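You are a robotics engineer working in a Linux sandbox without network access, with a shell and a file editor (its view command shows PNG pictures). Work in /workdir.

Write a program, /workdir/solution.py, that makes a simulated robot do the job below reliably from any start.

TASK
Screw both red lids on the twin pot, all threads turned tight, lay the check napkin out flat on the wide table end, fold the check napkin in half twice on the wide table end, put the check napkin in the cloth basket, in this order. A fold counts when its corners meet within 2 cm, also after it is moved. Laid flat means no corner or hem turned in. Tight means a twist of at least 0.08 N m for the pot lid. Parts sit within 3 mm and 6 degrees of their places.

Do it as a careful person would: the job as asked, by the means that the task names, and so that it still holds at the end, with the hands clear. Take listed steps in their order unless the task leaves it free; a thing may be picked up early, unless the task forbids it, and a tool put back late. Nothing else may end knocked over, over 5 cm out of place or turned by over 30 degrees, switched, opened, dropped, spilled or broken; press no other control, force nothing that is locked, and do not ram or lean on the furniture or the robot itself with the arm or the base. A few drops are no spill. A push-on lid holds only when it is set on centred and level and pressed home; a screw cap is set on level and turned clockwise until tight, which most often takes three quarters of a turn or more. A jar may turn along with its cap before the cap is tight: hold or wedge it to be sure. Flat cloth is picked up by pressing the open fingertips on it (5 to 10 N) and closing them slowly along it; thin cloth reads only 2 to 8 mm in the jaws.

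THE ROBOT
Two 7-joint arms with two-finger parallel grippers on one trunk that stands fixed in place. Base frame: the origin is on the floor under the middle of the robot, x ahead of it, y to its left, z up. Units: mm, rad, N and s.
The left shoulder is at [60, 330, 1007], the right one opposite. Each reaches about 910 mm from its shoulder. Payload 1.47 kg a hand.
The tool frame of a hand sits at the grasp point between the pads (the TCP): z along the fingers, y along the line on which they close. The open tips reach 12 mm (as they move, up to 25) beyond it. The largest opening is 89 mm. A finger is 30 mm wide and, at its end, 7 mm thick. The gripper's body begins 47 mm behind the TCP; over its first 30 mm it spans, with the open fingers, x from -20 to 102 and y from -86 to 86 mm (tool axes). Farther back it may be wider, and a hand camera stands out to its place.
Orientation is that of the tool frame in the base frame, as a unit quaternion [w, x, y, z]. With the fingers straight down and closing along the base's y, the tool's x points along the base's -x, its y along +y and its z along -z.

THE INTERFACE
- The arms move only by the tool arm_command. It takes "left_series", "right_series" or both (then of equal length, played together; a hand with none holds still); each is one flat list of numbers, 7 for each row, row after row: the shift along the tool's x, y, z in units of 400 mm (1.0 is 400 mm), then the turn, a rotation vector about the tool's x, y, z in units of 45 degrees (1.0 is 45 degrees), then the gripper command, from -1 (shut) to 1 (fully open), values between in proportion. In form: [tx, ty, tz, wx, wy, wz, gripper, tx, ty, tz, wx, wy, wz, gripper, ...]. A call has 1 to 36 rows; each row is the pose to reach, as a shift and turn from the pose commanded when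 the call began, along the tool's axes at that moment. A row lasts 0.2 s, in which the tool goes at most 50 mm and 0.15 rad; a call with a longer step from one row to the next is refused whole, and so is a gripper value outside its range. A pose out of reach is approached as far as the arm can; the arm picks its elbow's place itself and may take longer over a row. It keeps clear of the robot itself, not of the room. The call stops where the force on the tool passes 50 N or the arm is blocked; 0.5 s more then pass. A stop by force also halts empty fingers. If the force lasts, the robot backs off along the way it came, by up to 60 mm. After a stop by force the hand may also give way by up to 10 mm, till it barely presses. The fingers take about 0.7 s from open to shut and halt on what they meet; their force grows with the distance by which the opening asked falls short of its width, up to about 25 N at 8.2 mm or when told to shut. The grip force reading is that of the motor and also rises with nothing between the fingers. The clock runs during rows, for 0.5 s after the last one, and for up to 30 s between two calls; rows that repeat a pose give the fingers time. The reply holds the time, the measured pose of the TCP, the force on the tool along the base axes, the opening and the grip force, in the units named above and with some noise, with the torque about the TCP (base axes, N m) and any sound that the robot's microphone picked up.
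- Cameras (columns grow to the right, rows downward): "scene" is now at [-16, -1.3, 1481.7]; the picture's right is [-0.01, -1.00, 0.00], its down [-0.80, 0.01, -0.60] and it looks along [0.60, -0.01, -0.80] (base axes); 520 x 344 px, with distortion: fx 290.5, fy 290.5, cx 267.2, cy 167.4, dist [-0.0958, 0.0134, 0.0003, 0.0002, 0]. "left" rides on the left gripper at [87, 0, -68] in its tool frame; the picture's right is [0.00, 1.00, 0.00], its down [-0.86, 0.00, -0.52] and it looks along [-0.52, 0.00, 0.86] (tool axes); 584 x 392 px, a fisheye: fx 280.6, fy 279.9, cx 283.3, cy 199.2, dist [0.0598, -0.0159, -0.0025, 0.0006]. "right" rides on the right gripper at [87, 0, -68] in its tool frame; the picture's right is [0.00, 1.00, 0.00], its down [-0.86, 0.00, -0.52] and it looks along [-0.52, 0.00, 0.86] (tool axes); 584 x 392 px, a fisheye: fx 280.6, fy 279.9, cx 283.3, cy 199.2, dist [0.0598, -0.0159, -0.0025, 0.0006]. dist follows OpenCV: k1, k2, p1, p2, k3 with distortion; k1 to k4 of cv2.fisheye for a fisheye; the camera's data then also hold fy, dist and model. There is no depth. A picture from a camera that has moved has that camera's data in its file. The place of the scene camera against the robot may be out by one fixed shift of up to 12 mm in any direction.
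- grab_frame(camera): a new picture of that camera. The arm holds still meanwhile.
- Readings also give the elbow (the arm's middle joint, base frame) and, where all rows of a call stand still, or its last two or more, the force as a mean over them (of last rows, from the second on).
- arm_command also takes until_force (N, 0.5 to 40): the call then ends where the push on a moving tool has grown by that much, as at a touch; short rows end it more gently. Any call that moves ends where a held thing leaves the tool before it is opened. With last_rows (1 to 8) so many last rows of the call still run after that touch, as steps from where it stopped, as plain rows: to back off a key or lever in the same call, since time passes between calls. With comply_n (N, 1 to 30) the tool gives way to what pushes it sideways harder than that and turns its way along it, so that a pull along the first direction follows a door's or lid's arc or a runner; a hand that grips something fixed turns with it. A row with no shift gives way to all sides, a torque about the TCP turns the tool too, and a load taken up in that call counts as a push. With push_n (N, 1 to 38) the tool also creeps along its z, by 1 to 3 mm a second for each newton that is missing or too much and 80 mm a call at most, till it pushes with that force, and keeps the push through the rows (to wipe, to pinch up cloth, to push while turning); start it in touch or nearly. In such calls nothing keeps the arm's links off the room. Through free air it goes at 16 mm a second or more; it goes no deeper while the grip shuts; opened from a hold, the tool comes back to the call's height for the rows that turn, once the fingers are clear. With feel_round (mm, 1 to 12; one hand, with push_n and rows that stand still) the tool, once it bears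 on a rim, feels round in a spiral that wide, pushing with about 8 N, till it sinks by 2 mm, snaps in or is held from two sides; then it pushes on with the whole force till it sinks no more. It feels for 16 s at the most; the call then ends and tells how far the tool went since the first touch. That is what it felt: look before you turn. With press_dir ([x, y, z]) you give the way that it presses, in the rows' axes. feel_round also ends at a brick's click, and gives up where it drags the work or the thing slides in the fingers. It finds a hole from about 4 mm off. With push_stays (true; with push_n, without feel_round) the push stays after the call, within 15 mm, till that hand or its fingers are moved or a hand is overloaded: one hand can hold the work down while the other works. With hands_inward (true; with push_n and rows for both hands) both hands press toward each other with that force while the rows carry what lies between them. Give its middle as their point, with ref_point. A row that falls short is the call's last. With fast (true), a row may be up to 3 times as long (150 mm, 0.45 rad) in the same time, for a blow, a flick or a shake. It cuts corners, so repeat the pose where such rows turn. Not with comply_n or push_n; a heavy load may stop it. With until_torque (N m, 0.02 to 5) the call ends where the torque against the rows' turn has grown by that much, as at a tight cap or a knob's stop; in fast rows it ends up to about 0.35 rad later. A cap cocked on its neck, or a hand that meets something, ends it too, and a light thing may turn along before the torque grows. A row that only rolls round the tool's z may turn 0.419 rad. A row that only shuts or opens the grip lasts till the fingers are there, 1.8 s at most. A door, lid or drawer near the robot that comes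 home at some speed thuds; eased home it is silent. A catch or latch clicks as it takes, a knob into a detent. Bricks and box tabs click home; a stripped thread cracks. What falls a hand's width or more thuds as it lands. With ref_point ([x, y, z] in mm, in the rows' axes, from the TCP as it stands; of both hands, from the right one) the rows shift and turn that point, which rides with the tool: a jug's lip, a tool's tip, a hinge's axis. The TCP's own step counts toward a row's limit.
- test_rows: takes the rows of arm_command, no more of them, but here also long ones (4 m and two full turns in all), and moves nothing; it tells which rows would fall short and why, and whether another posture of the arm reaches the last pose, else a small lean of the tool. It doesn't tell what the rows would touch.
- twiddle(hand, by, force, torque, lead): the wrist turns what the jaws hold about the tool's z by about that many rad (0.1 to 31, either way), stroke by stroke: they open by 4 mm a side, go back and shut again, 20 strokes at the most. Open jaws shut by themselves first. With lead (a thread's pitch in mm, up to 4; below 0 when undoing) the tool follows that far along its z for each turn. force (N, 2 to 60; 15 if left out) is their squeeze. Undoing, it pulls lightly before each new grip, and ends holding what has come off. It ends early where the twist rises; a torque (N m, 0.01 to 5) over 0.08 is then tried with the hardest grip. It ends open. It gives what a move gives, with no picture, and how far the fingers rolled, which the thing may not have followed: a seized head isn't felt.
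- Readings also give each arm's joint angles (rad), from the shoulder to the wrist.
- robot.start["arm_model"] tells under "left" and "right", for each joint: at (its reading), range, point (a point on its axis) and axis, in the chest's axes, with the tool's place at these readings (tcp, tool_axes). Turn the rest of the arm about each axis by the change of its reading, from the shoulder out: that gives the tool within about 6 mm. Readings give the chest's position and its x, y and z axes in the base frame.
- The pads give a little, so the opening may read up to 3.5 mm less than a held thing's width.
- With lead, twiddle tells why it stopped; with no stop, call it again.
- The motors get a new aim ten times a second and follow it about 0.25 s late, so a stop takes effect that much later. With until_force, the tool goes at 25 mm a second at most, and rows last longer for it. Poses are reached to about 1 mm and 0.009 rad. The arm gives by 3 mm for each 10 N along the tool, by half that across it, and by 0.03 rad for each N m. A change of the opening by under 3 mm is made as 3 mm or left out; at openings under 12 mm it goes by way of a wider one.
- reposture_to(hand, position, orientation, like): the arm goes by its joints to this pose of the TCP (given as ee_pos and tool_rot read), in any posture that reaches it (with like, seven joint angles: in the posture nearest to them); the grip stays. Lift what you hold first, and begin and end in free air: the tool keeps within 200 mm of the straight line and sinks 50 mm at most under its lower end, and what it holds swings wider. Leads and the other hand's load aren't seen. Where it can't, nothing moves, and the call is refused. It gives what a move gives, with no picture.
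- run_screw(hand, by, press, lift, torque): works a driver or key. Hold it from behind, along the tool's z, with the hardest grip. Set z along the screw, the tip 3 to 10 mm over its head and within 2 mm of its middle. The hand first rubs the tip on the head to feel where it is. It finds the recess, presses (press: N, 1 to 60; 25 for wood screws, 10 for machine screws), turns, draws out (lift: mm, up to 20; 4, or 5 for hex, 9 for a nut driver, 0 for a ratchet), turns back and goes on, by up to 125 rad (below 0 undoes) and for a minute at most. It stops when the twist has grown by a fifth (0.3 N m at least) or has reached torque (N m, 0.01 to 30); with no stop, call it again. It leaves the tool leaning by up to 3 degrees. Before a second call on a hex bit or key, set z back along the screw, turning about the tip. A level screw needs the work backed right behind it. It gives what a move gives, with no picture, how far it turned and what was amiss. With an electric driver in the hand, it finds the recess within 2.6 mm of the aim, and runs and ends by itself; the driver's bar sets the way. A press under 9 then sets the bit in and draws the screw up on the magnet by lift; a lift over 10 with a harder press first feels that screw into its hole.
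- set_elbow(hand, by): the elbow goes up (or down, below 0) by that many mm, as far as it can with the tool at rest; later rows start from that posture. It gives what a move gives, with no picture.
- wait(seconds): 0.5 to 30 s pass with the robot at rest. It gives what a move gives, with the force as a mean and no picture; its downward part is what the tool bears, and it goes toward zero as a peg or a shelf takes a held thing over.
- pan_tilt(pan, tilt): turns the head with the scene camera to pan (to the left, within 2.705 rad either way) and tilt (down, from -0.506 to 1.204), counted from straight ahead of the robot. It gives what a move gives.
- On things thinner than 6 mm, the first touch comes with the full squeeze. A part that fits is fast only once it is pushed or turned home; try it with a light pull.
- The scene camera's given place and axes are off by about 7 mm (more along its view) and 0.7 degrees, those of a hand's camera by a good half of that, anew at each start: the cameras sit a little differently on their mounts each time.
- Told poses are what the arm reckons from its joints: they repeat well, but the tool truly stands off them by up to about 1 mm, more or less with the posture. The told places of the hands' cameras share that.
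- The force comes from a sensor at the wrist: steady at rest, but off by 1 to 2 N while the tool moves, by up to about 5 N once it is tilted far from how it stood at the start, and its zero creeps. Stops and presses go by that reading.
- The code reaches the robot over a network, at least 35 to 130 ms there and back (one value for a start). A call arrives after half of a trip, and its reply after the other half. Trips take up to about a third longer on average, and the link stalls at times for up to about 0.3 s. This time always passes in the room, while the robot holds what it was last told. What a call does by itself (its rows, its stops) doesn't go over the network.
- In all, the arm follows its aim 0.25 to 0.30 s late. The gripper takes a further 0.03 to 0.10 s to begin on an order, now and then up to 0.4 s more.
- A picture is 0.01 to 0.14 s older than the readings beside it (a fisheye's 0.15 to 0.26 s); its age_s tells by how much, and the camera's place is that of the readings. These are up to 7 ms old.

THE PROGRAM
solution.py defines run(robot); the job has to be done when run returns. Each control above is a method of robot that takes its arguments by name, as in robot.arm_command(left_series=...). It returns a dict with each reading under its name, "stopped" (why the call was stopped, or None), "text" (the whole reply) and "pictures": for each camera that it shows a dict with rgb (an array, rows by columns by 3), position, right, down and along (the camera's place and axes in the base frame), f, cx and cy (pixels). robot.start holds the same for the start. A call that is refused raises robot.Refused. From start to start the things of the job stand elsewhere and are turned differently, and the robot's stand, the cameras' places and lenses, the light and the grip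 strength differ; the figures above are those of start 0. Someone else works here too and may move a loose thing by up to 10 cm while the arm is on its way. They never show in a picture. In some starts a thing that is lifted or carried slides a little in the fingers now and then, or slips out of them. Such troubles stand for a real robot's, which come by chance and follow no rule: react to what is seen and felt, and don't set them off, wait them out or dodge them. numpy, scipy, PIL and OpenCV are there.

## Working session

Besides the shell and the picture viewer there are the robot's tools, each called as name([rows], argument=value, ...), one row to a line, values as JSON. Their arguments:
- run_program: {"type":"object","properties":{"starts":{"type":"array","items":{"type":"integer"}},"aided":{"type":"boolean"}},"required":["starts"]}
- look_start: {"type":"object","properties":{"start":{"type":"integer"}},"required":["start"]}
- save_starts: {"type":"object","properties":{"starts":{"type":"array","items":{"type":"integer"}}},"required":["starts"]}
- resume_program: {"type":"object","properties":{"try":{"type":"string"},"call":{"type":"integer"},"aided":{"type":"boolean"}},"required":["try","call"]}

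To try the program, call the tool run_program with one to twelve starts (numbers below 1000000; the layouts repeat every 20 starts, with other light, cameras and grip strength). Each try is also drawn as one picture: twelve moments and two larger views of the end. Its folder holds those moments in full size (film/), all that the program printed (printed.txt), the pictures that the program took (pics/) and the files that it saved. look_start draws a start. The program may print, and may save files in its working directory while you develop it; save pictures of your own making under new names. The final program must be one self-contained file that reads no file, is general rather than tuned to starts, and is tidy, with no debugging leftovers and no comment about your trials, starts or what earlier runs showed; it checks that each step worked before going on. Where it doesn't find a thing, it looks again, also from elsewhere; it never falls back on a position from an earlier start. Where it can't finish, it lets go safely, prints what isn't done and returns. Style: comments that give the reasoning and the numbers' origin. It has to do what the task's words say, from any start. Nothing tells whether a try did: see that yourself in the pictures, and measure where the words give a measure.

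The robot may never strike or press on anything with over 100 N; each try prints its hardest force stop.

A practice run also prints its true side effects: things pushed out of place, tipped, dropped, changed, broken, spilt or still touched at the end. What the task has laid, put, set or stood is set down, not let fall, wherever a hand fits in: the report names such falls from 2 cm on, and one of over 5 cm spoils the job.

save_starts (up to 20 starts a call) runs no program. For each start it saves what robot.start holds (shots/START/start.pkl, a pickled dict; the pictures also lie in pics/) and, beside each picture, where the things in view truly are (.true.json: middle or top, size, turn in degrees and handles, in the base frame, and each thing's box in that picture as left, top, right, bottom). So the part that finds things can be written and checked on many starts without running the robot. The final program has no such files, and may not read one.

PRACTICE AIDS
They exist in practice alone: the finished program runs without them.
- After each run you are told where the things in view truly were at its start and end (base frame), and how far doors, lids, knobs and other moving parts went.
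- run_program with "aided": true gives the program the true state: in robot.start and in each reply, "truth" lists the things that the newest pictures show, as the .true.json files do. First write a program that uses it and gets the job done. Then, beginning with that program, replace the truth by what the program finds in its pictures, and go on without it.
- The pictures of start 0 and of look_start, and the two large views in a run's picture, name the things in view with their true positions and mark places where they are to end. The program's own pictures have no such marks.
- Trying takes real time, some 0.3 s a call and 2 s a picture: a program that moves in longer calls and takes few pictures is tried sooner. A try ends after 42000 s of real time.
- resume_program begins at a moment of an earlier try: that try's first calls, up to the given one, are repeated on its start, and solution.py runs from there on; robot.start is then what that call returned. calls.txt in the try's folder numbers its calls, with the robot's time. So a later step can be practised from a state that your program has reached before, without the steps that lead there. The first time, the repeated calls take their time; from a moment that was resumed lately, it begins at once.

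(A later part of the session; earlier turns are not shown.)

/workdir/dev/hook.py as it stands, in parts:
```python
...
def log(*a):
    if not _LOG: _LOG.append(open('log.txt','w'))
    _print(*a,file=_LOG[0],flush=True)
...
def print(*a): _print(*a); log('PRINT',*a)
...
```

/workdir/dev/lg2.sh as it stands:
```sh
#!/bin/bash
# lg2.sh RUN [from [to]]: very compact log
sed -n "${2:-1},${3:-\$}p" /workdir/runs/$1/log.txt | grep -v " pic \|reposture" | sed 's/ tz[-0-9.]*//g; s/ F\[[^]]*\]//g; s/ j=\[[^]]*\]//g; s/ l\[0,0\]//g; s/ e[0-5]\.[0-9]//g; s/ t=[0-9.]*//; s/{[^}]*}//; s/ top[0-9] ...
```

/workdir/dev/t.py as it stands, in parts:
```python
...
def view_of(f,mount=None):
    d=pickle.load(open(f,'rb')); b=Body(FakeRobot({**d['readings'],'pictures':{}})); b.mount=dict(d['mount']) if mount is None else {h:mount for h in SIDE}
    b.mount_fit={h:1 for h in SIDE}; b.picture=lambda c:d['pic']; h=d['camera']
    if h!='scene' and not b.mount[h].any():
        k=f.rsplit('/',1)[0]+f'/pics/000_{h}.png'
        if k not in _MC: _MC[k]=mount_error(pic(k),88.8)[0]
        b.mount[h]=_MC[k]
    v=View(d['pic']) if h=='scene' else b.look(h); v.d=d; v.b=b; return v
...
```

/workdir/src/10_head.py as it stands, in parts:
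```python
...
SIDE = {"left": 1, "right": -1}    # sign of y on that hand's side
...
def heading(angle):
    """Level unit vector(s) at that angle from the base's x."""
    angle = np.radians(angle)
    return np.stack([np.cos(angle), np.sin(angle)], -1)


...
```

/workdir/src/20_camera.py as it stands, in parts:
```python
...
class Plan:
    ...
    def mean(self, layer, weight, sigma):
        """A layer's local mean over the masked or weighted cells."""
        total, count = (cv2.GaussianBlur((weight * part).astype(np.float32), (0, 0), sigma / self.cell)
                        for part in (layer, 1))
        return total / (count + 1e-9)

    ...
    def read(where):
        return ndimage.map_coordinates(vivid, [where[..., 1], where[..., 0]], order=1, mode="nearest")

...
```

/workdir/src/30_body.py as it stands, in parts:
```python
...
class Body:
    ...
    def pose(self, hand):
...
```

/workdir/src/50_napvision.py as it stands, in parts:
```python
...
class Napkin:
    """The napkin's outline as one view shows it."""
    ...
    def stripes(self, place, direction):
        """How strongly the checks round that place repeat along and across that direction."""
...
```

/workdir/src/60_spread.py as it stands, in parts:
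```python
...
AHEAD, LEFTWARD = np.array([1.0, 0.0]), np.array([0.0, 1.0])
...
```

```bash
cd /workdir; dev/lg2.sh 038_start23; nproc; free -g; cat dev/sv2.py dev/after.py
```

```text
#1 L[349,440,240] y180 op88.9 R[350,-440,239] y180 op88.9 | [[618,74,724],[660,-60,731],[633,-90,738],[725,94,721]] o0.3
#4 R[515,39,303] y180 l[20,0] op88.9 L[350,440,240] y180 op88.9 
gap 476 [484. 36.]
SEEN [[615, 80], [641, -58], [799, -139], [780, 138]] sides [141, 177, 278, 175] gaps [7, 15, 63, 29] area 0.305
>> make_room
#6 R[549,36,303] y180 l[20,0] op88.9 L[351,440,239] y180 op88.9 
gap 472 [484. 36.]
SEEN [[594, 50], [664, -101], [810, -54], [755, 162]] sides [166, 154, 223, 196] gaps [7, 1, 19, 40] area 0.314
>> take_long_hem
#8 R[608,-92,151] y180 l[12,0] op88.9 
GOAL right [634, -89] -> [662, -69] 330
#10 R[661,-69,6] y330 op31.3 | [[618,74,724],[663,-58,720],[633,-89,721],[725,94,721]] o0.3
#11 R[664,-67,3] y330 l[1,0] op6.1 | [[618,74,725],[660,-65,720],[642,-75,721],[725,94,721]] o0.3
#12 R[661,-69,5] y330 e6.7 op2.9 | [[618,74,725],[661,-65,720],[641,-74,721],[725,94,721]] o0.29
>> catch_lowest
#13 R[619,38,699] y240 l[50,33] op2.9 L[350,440,240] y180 op88.9 | [[661,-26,963],[608,66,1210],[629,60,1424],[539,20,1050]] o0.07
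#14 L[456,125,224] y115 l[40,-86] op88.9 | [[645,-41,965],[616,63,1210],[628,60,1425],[552,19,1049]] o0.07
#16 L[656,219,226] y115 l[40,-86] op88.9 | [[646,-41,965],[616,63,1210],[628,60,1425],[552,19,1049]] o0.07
LOWEST [638, -38, 977] 2.0
#18 L[592,62,262] y115 l[40,-86] op88.9 | [[645,-41,965],[616,63,1210],[628,60,1425],[552,19,1049]] o0.07
#19 L[648,-61,264] y115 l[40,-86] op88.9 | [[641,-50,966],[618,60,1210],[628,60,1425],[555,15,1048]] o0.07
#20 L[648,-61,263] y115 l[40,-87] op2.2 | [[649,-62,974],[619,59,1209],[628,60,1425],[556,19,1048]] o0.07
#21 L[634,253,401] y90 l[2,0] op2.2 R[633,-182,399] y270 l[6,0] op2.9 | [[634,264,1120],[565,-73,1030],[646,-165,1121],[612,94,971]] o0.18
#22 L[634,260,401] y90 l[2,0] e21.9 op2.2 R[633,-187,401] y270 l[5,0] e23.1 op2.9 ASKED | [[634,271,1120],[560,-81,1021],[645,-169,1115],[617,104,964]] o0.18
HANG 448 l:c0@11 r:c2@23
>> swap_to_flap
#23 L[759,242,18] y90 l[2,0] op2.2 R[758,-170,17] y270 l[4,0] op2.9 | [[759,252,738],[611,-84,755],[759,-152,725],[571,111,729]] o0.49
UPPER right -3.9
#25 R[758,-170,17] y270 l[4,0] op46.1 | [[759,253,738],[603,-88,749],[739,-149,742],[571,111,729]] o0.5
#26 R[758,-169,76] y270 l[6,0] op46.1 | [[759,252,738],[603,-88,749],[739,-149,742],[571,111,729]] o0.5
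#27 R[577,-72,151] y180 l[12,0] op88.9 | [[759,253,738],[603,-88,749],[739,-149,741],[571,111,729]] o0.5
GOAL right [607, -80] -> [639, -72] 74
#29 R[639,-71,6] y74 op32.0 | [[759,253,738],[600,-89,747],[739,-149,741],[571,111,729]] o0.5
#30 R[641,-70,1] y74 l[0,1] op2.2 | [[759,253,738],[604,-82,733],[746,-237,737],[571,114,729]] o0.51
#31 R[638,-71,5] y74 op2.2 | [[759,253,738],[599,-80,729],[746,-237,737],[571,115,729]] o0.51
#32 L[744,200,293] y90 l[12,0] op2.2 R[744,-126,294] y95 l[16,0] op2.2 | [[744,209,1012],[734,-144,980],[739,-204,800],[717,191,811]] o0.14
#33 L[744,215,293] y90 l[12,0] e67.2 op2.2 R[744,-142,293] y95 l[15,0] e68.5 op2.2 ASKED | [[744,225,1013],[733,-160,979],[743,-203,797],[735,198,809]] o0.1
HANG 357 l:c0@10 r:c1@40
OPEN True
>> lay_back
#35 L[798,212,278] y90 l[22,0] op2.2 R[799,-140,278] y95 l[24,0] op2.2 | [[798,222,998],[792,-157,962],[779,-204,782],[789,197,791]] o0.12
#36 L[477,211,19] y90 op2.2 R[476,-140,20] y95 op2.2 | [[477,221,739],[462,-160,708],[705,-197,721],[674,210,721]] o0.81
#37 L[477,211,19] y90 op46.1 R[476,-140,20] y95 op45.7 | [[455,192,656],[464,-181,680],[704,-197,721],[674,210,721]] o0.82
#38 L[466,210,79] y90 op46.1 R[465,-140,80] y95 op45.7 | [[451,192,657],[465,-181,680],[704,-197,721],[674,210,721]] o0.82
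#39 R[549,37,303] y180 l[20,0] op88.9 L[350,440,242] y180 op88.9 | [[450,192,658],[465,-181,680],[704,-197,721],[674,210,721]] o0.82
gap 472 [486. 36.]
SEEN [[453, 198], [455, -184], [723, -199], [688, 220]] sides [382, 268, 420, 236] gaps [4, 1, 16, 10] area 0.904
>> draw_out
#42 L[670,157,8] y180 l[4,0] op31.7 R[694,-142,8] y180 l[8,0] op32.0 | [[450,192,658],[465,-181,680],[705,-197,721],[674,210,721]] o0.82
#43 L[762,184,2] y180 l[4,0] e6.1 op31.7 R[761,-114,3] y180 l[8,0] op32.0 | [[499,248,721],[496,-152,730],[770,-169,721],[763,234,721]] o0.98
#44 L[761,184,50] y180 l[4,0] op31.7 R[761,-113,50] y180 l[8,0] op32.0 | [[499,248,721],[496,-152,730],[768,-170,721],[766,234,721]] o0.98
#45 R[551,36,304] y180 l[20,0] op88.9 L[349,440,238] y180 op88.6 
gap 472 [484. 36.]
SEEN [[506, 247], [506, -155], [778, -171], [780, 243]] sides [401, 273, 414, 274] gaps [2, 1, 8, 8] area 1.0
PRINT flat 117.8 0.98
>> fold_lengthwise
#47 L[644,223,6] y270 op32.4 R[642,-140,5] y270 op32.4 
#48 L[646,222,1] y270 op1.4 R[644,-140,1] y270 op1.1 | [[533,257,722],[512,-151,730],[756,-175,721],[758,236,721]] o0.87
#49 L[643,223,4] y270 op1.4 R[642,-140,4] y270 op1.1 | [[532,257,722],[508,-149,729],[747,-176,721],[757,235,721]] o0.87
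#50 L[717,223,146] y270 op1.4 R[715,-141,145] y270 op1.1 | [[683,261,742],[669,-140,724],[702,-158,748],[721,238,763]] o0.19
#51 L[523,222,9] y270 l[15,0] op1.4 R[524,-142,9] y270 l[15,0] op1.1 | [[649,264,724],[652,-147,720],[640,-162,726],[625,245,722]] o0.53
#52 L[523,222,9] y270 l[15,0] op15.5 R[525,-141,8] y270 l[15,0] op16.6 | [[651,263,722],[652,-147,720],[641,-162,725],[628,244,722]] o0.53
#53 L[498,222,89] y270 l[15,0] op15.5 R[499,-141,88] y270 l[15,0] op16.6 | [[651,263,722],[652,-147,720],[641,-162,725],[629,244,722]] o0.53
#54 R[548,36,303] y180 l[20,0] op88.9 L[350,440,239] y180 op88.9 
gap 472 [484. 36.]
SEEN [[522, 249], [534, -156], [678, -160], [670, 264]] sides [405, 144, 424, 148] gaps [2, 2, 18, 16] area 0.538
PRINT fold1 [410.0, 425.1, 29.1, 19.3, 391.7, 406.2]
>> fold_crosswise
#56 L[657,204,129] y181 op42.1 R[552,-100,132] y361 l[12,0] op41.8 
#57 L[658,51,5] y181 op42.1 R[552,48,8] y361 l[12,0] op41.8 
#58 L[658,51,2] y181 op8.6 R[555,49,4] y362 l[12,0] op10.4 | [[661,247,722],[677,-137,721],[647,-145,721],[639,229,722]] o0.49
#59 L[658,51,7] y181 op8.6 R[554,49,9] y362 l[12,0] op10.4 | [[660,246,722],[677,-137,721],[648,-144,721],[639,228,722]] o0.49
#60 L[656,-131,213] y181 l[22,0] op8.6 R[553,-133,213] y361 l[34,0] op10.4 | [[572,-81,721],[531,-142,721],[635,-127,741],[625,-108,756]] o0.1
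#61 L[651,130,6] y181 op8.6 R[547,128,9] y361 l[12,0] op10.4 | [[556,-60,721],[506,-96,721],[637,-64,721],[611,-20,726]] o0.28
#62 L[651,130,6] y181 op15.5 R[545,128,7] y361 l[12,0] op16.6 | [[556,-60,721],[506,-96,721],[637,-65,721],[611,-20,726]] o0.29
#63 L[651,155,86] y181 op15.5 R[545,152,87] y361 l[12,0] op16.6 | [[556,-60,721],[507,-94,721],[636,-61,721],[612,-20,727]] o0.3
#64 L[651,286,136] y181 op15.5 R[545,22,137] y361 l[12,0] op16.6 
#65 R[547,37,302] y180 l[20,0] op88.6 L[350,439,240] y180 op88.9 
gap 472 [484. 36.]
SEEN [[504, 92], [413, -97], [640, -47], [653, 228]] sides [210, 232, 276, 201] gaps [3, 40, 2, 68] area 0.343
PRINT fold2 [59.6, 80.0, 69.1, 133.2, 128.6, 47.9]
#67 R[351,-439,240] y180 op88.6 
>> put_in_basket
#68 L[596,411,252] y180 l[15,0] op88.9 
#70 L[576,148,5] y167 op44.3 
#71 L[576,147,2] y167 op10.1 | [[552,-55,721],[506,-80,721],[638,-45,721],[614,-11,728]] o0.28
#72 L[575,147,8] y167 op9.7 | [[552,-55,721],[506,-80,721],[639,-45,721],[614,-11,728]] o0.29
#73 L[615,494,13] y176 op9.7 | [[576,273,762],[543,274,760],[694,304,725],[664,318,734]] o0.29
#74 L[615,492,12] y176 op15.5 | [[576,273,762],[543,274,760],[695,303,725],[664,318,734]] o0.29
#75 L[616,501,92] y176 op15.5 
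#76 L[594,411,188] y180 l[15,0] op88.6 
PRINT basket [33.1, 128.2, 102.7, 158.7, 131.4, 35.6]
PRINT 212.1 1588
2
               total        used        free      shared  buff/cache   available
Mem:               3           0           3           0           0           3
Swap:              0           0           0
import sys
exec(open('/workdir/dev/t.py').read())
# sv2.py cols scale halfx halfy files: plan views of the napkin with true corners
ims=[]
for f in sys.argv[5:]:
    v=view_of(f); t=tr(v,'check napkin'); sc=float(sys.argv[2])
    c=np.array(t[0]['own_corners']) if t else []; p=Plan(v,t[0]['centre'] if t else v.place,(float(sys.argv[3]),float(sys.argv[4])),723,1/sc); im=np.ascontiguousarray(show(p,None,c,1))
    for k,q in enumerate(c): cv2.putText(im,str(k),tuple((np.array(im.shape[1::-1])-p.index(q[:2])[::-1]+3).astype(int).tolist()),0,0.45,(255,255,0))
    cv2.putText(im,f[14:21],(3,12),0,0.4,(255,255,0)); ims.append(im)
grid(ims,int(sys.argv[1]))
import sys,re
# after.py RUNGLOB STEP : the first picture after each '>> STEP' line (or 'flat': the last one before the first fold)
import glob
for r in sorted(glob.glob('/workdir/runs/'+sys.argv[1])):
    L=open(r+'/log.txt').read().split('\n')
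    for step in sys.argv[2:]:
        on=False; last=None
        for l in L:
            m=re.match(r'#(\d+) pic (\w+)',l)
            if m:
                last=f'runs/{r.split("/")[-1]}/v{int(m[1]):03d}_{m[2]}.pkl'
                if on: print(last); on=False
            if l.startswith('>> '+step): on=True
            if step=='flat' and l.startswith('>> fold_len'): print(last)
```

```bash
cd /workdir; grep -H "UPPER" runs/03[789]*/log.txt | head -40; cat > /tmp/u.py <<'P'
exec(open('/workdir/dev/t.py').read())
import re
for f in sorted(glob.glob('/workdir/runs/03[789]*/log.txt')):
    L=open(f).read().split('\n')
    for i,l in enumerate(L):
        if l.startswith('UPPER'):
            m=re.match(r'#(\d+) pic scene',L[i-1]); v=view_of(f[:-7]+f'v{int(m[1]):03d}_scene.pkl'); b=v.b
            grips={h:b.pose(h).tip[:2] for h in SIDE}; middle=np.mean(list(grips.values()),0)
            fl=Napkin(v,middle-[125,0],(190,290))
            def fc(hand):
                p=fl.outline[SIDE[hand]*(fl.outline[:,1]-middle[1])>15]; return p[sum(np.linalg.norm(p-g,axis=1) for g in grips.values()).argmax()]
            o=(fc('left')+fc('right'))/2+85*AHEAD; out=[]
            for CHECK in (27.3,30.3): out.append(round(float(np.log(fl.stripes(o,heading(-62))/fl.stripes(o,heading(62)))),1))
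            nxt=[x for x in L[i:] if x.startswith('HANG') or x.startswith('OPEN') or x.startswith('PRINT')][:2]
            print(f.split('/')[-2],l,out,nxt)
P
python3 /tmp/u.py; cat dev/k2.py | head -30; cat runs/042_start23/printed.txt; dev/lg2.sh 042_start23 1 30
```

```text
runs/037_start20/log.txt:UPPER left {'left': (-53, 0.17), 'right': (63, -0.68)}
runs/037_start20/log.txt:UPPER right {'left': (-57, -0.48), 'right': (61, 0.23)}
runs/037_start23/log.txt:UPPER left {'left': (-56, -0.17), 'right': (57, -0.96)}
runs/037_start23/log.txt:UPPER right {'left': (-60, -0.8), 'right': (58, 0.06)}
runs/037_start23/log.txt:UPPER left {'left': (-60, 0.37), 'right': (56, -0.94)}
runs/037_start23/log.txt:UPPER left {'left': (-78, 0.06), 'right': (64, -0.27)}
runs/037_start24/log.txt:UPPER right {'left': (-52, -0.6), 'right': (54, -0.55)}
runs/037_start31/log.txt:UPPER right {'left': (-57, -0.19), 'right': (64, 0.07)}
runs/037_start36/log.txt:UPPER left {'left': (-59, 0.29), 'right': (61, -0.6)}
runs/037_start36/log.txt:UPPER right {'left': (-61, -0.56), 'right': (70, 0.51)}
runs/037_start36/log.txt:UPPER right {'left': (-66, -0.68), 'right': (64, 0.61)}
runs/037_start41/log.txt:UPPER left {'left': (-67, 0.78), 'right': (63, -0.89)}
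runs/037_start42/log.txt:UPPER left {'left': (-53, 0.04), 'right': (55, -0.55)}
runs/037_start45/log.txt:UPPER left {'left': (-59, 0.26), 'right': (62, -0.57)}
runs/037_start45/log.txt:UPPER left {'left': (-74, 0.04), 'right': (62, -0.04)}
runs/037_start45/log.txt:UPPER left {'left': (-64, 0.24), 'right': (59, -0.58)}
runs/038_start20/log.txt:UPPER right -3.2
runs/038_start23/log.txt:UPPER right -3.9
runs/038_start31/log.txt:UPPER right -4.0
runs/038_start33/log.txt:UPPER right -4.2
runs/038_start41/log.txt:UPPER right -2.5
runs/038_start41/log.txt:UPPER left 7.5
runs/038_start42/log.txt:UPPER left 3.7
runs/038_start42/log.txt:UPPER left 4.2
runs/038_start45/log.txt:UPPER right -3.7
037_start20 UPPER left {'left': (-53, 0.17), 'right': (63, -0.68)} [-4.0, -4.1] ['HANG 313  l:c3@23 r:c2@26', 'HANG 469  l:c3@21 r:c1@41']
037_start20 UPPER right {'left': (-57, -0.48), 'right': (61, 0.23)} [4.5, 3.6] ['HANG 367  l:c3@22 r:c2@61', 'OPEN False']
037_start23 UPPER left {'left': (-56, -0.17), 'right': (57, -0.96)} [-3.4, -3.2] ['HANG 325  l:c3@36 r:c2@22', 'OPEN False']
037_start23 UPPER right {'left': (-60, -0.8), 'right': (58, 0.06)} [3.6, 3.7] ['HANG 373  l:c3@32 r:c2@41', 'OPEN False']
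037_start23 UPPER left {'left': (-60, 0.37), 'right': (56, -0.94)} [-4.2, -4.0] ['HANG 395  l:c3@16 r:c2@22', 'OPEN False']
037_start23 UPPER left {'left': (-78, 0.06), 'right': (64, -0.27)} [-1.9, -2.7] ['HANG 391  l:c0@31 r:c1@60', 'OPEN False']
037_start24 UPPER right {'left': (-52, -0.6), 'right': (54, -0.55)} [-4.5, -6.4] ['HANG 397  l:c0@25 r:c1@22', 'OPEN True']
037_start31 UPPER right {'left': (-57, -0.19), 'right': (64, 0.07)} [-2.9, -2.9] ['HANG 375  l:c0@14 r:c1@26', 'OPEN True']
037_start36 UPPER left {'left': (-59, 0.29), 'right': (61, -0.6)} [-5.4, -6.2] ['HANG 337  l:c3@20 r:c2@22', 'OPEN False']
037_start36 UPPER right {'left': (-61, -0.56), 'right': (70, 0.51)} [5.0, 4.4] ['HANG 373  l:c3@19 r:c2@20', 'OPEN False']
037_start36 UPPER right {'left': (-66, -0.68), 'right': (64, 0.61)} [3.8, 3.6] ['HANG 375  l:c0@26 r:c1@23', 'OPEN False']
037_start41 UPPER left {'left': (-67, 0.78), 'right': (63, -0.89)} [-3.5, -2.5] ['PRINT SETBACK stopped in row 4 (left hand): the held thing left the tool; the commanded pose is now the measured one', 'PRINT 80.2 580']
037_start42 UPPER left {'left': (-53, 0.04), 'right': (55, -0.55)} [-2.7, -1.5] ['HANG 373  l:c3@18 r:c2@22', 'OPEN False']
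037_start45 UPPER left {'left': (-59, 0.26), 'right': (62, -0.57)} [-4.0, -3.7] ['HANG 341  l:c3@19 r:c2@22', 'OPEN False']
037_start45 UPPER left {'left': (-74, 0.04), 'right': (62, -0.04)} [-1.2, -1.1] ['HANG 430  l:c0@83 r:c2@32', 'HANG 430  l:c0@83 r:c2@25']
037_start45 UPPER left {'left': (-64, 0.24), 'right': (59, -0.58)} [-5.5, -4.6] ['HANG 352  l:c3@20 r:c2@22', 'OPEN False']
038_start20 UPPER right -3.2 [-3.3, -3.4] ['HANG 387  l:c0@25 r:c1@23', 'OPEN True']
038_start23 UPPER right -3.9 [-3.9, -3.9] ['HANG 357  l:c0@10 r:c1@40', 'OPEN True']
038_start31 UPPER right -4.0 [-4.0, -4.0] ['HANG 387  l:c0@23 r:c1@21', 'OPEN True']
038_start33 UPPER right -4.2 [-4.7, -4.4] ['HANG 390  l:c0@19 r:c1@24', 'OPEN True']
038_start41 UPPER right -2.5 [-2.6, -2.1] ['HANG 340  l:c0@21 r:c1@37', 'OPEN True']
038_start41 UPPER left 7.5 [7.5, 5.8] ['HANG 365  l:c0@25 r:c1@18', 'OPEN True']
038_start42 UPPER left 3.7 [3.7, 3.8] ['HANG 345  l:c3@20 r:c2@18', 'OPEN False']
038_start42 UPPER left 4.2 [4.1, 4.9] ['HANG 379  l:c0@22 r:c1@14', 'OPEN True']
038_start45 UPPER right -3.7 [-3.7, -3.6] ['HANG 367  l:c0@41 r:c1@22', 'OPEN True']
def side_look(b,L,c,h=330,yaw=90):
    v=b.look_at('right',above(c,0),h,yaw=yaw,lean=12,alone=True); n=Napkin(v,c,(220,280)); report(n); return n
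def run(robot):
    b,L=start(robot)
    def snap(tag): log('SNAP',tag,b.opening('left')); b.picture('right')
    try:
        n=overview(b,L)
        for k in range(2):
            print('skew',round(skew(n)),spreadof(b))
            if abs(skew(n))>8: square_up(b,L,n); n=overview(b,L)
        print('skew',round(skew(n)),spreadof(b))
        n.corners=lambda c=n.corners()-[5,0]:c
        fold_lengthwise(b,L,n); n=overview(b,L); print('fold1',spreadof(b))
        n.corners=lambda c=n.corners()-[5,0]:c
        fold_crosswise(b,L,n); n=side_look(b,L,L.spot(100,20),260,180); print('fold2',spreadof(b))
        c=n.corners(); crest=(c[0]+c[3])/2; on=unit(c[0]+c[3]-c[1]-c[2])
        view=Pose(above((c[0,0]-65,crest[1]-20),58),360,(60,0),OPEN)
        b.go('right',Pose(above((470,-60),180),300,(20,0),OPEN),view,rest=2)
        g=pinch_pose(L,'left',crest-11*on,on,34,yaw=180).shifted([0,0,6])
        touch_down(b,{'left':g}); snap(0)
        b.go('left',b.pose('left'),replace(b.pose('left'),opening=0),rows=4,push_n=2); snap(1); print('grip',spreadof(b))
        b.go('left',b.pose('left').shifted([0,20,40]),rows=4); snap(2); print('lift',spreadof(b))
    except Setback as e: print('SETBACK',e)
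    print(b.readings['clock'],round(_time.time()-_T0))
skew 18 [400.1, 497.1, 267.4, 272.7, 471.1, 404.0]
skew -3 [410.2, 497.5, 276.1, 274.4, 493.7, 414.1]
skew -3 [410.2, 497.5, 276.1, 274.4, 493.7, 414.1]
fold1 [416.1, 416.1, 4.1, 1.4, 412.1, 412.1]
fold2 [6.3, 61.3, 44.5, 62.4, 47.1, 21.9]
grip [1.4, 63.3, 44.6, 62.4, 43.7, 21.8]
lift [2.4, 66.6, 45.2, 64.6, 43.1, 23.4]
216.8 671
STATE 23
#1 R[548,36,303] y180 l[20,0] op88.9 L[350,440,240] y180 op88.6 | [[499,248,721],[496,-152,730],[768,-170,721],[766,234,721]] o0.98
gap 472 [484. 36.]
SEEN [[505, 247], [506, -155], [779, -172], [779, 243]] sides [402, 274, 415, 274] gaps [2, 1, 8, 7] area 1.002
PRINT skew 18 [400.1, 497.1, 267.4, 272.7, 471.1, 404.0]
>> square_up
#3 L[755,219,6] y180 l[2,0] op13.3 R[529,-130,5] y180 op14.0 | [[499,248,721],[496,-152,730],[768,-170,721],[770,240,721]] o0.98
#4 L[761,226,2] y180 l[2,0] op13.3 R[524,-138,2] y180 op14.0 | [[501,253,721],[493,-159,732],[767,-169,721],[779,247,721]] o1.0
#5 L[761,228,49] y180 l[2,0] op13.3 R[522,-139,48] y180 op14.0 | [[501,253,721],[492,-157,731],[766,-168,721],[777,246,721]] o0.99
#6 R[549,36,303] y180 l[20,0] op88.9 L[350,440,241] y180 op88.9 
gap 472 [484. 36.]
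SEEN [[509, 254], [499, -159], [772, -168], [785, 251]] sides [413, 273, 419, 275] gaps [2, 0, 4, 6] area 1.025
PRINT skew -3 [410.2, 497.5, 276.1, 274.4, 493.7, 414.1]
PRINT skew -3 [410.2, 497.5, 276.1, 274.4, 493.7, 414.1]
>> fold_lengthwise
#8 L[642,231,5] y268 op32.0 R[631,-142,5] y269 op32.0 
#9 L[643,230,1] y268 l[1,0] op2.2 R[632,-141,0] y269 op2.2 | [[519,255,721],[510,-159,731],[753,-168,721],[767,246,721]] o0.9
#10 L[643,231,6] y268 op2.2 R[630,-141,4] y269 op2.2 | [[519,255,721],[507,-157,730],[752,-168,721],[765,245,721]] o0.9
#11 L[706,230,140] y268 op2.2 R[696,-142,141] y269 op2.2 | [[705,250,735],[680,-161,736],[688,-166,740],[710,245,737]] o0.1
#12 L[525,235,10] y269 l[15,0] op2.2 R[515,-137,9] y268 l[15,0] op2.2 | [[648,254,721],[638,-162,721],[637,-163,723],[648,250,721]] o0.5
#13 L[525,235,10] y269 l[14,0] op15.8 R[515,-136,9] y269 l[15,0] op15.8 | [[647,254,721],[638,-162,721],[637,-162,723],[648,250,721]] o0.51
#14 L[498,236,89] y269 l[15,0] op15.8 R[488,-135,89] y268 l[15,0] op15.8 | [[647,254,721],[638,-162,721],[637,-162,722],[648,250,721]] o0.51
#15 R[548,37,303] y180 l[20,0] op88.9 L[350,440,240] y180 op88.9 
gap 472 [484. 36.]
SEEN [[518, 255], [506, -158], [645, -164], [657, 258]] sides [413, 139, 421, 140] gaps [1, 5, 5, 8] area 0.521
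PRINT fold1 [416.1, 416.1, 4.1, 1.4, 412.1, 412.1]
>> fold_crosswise
```

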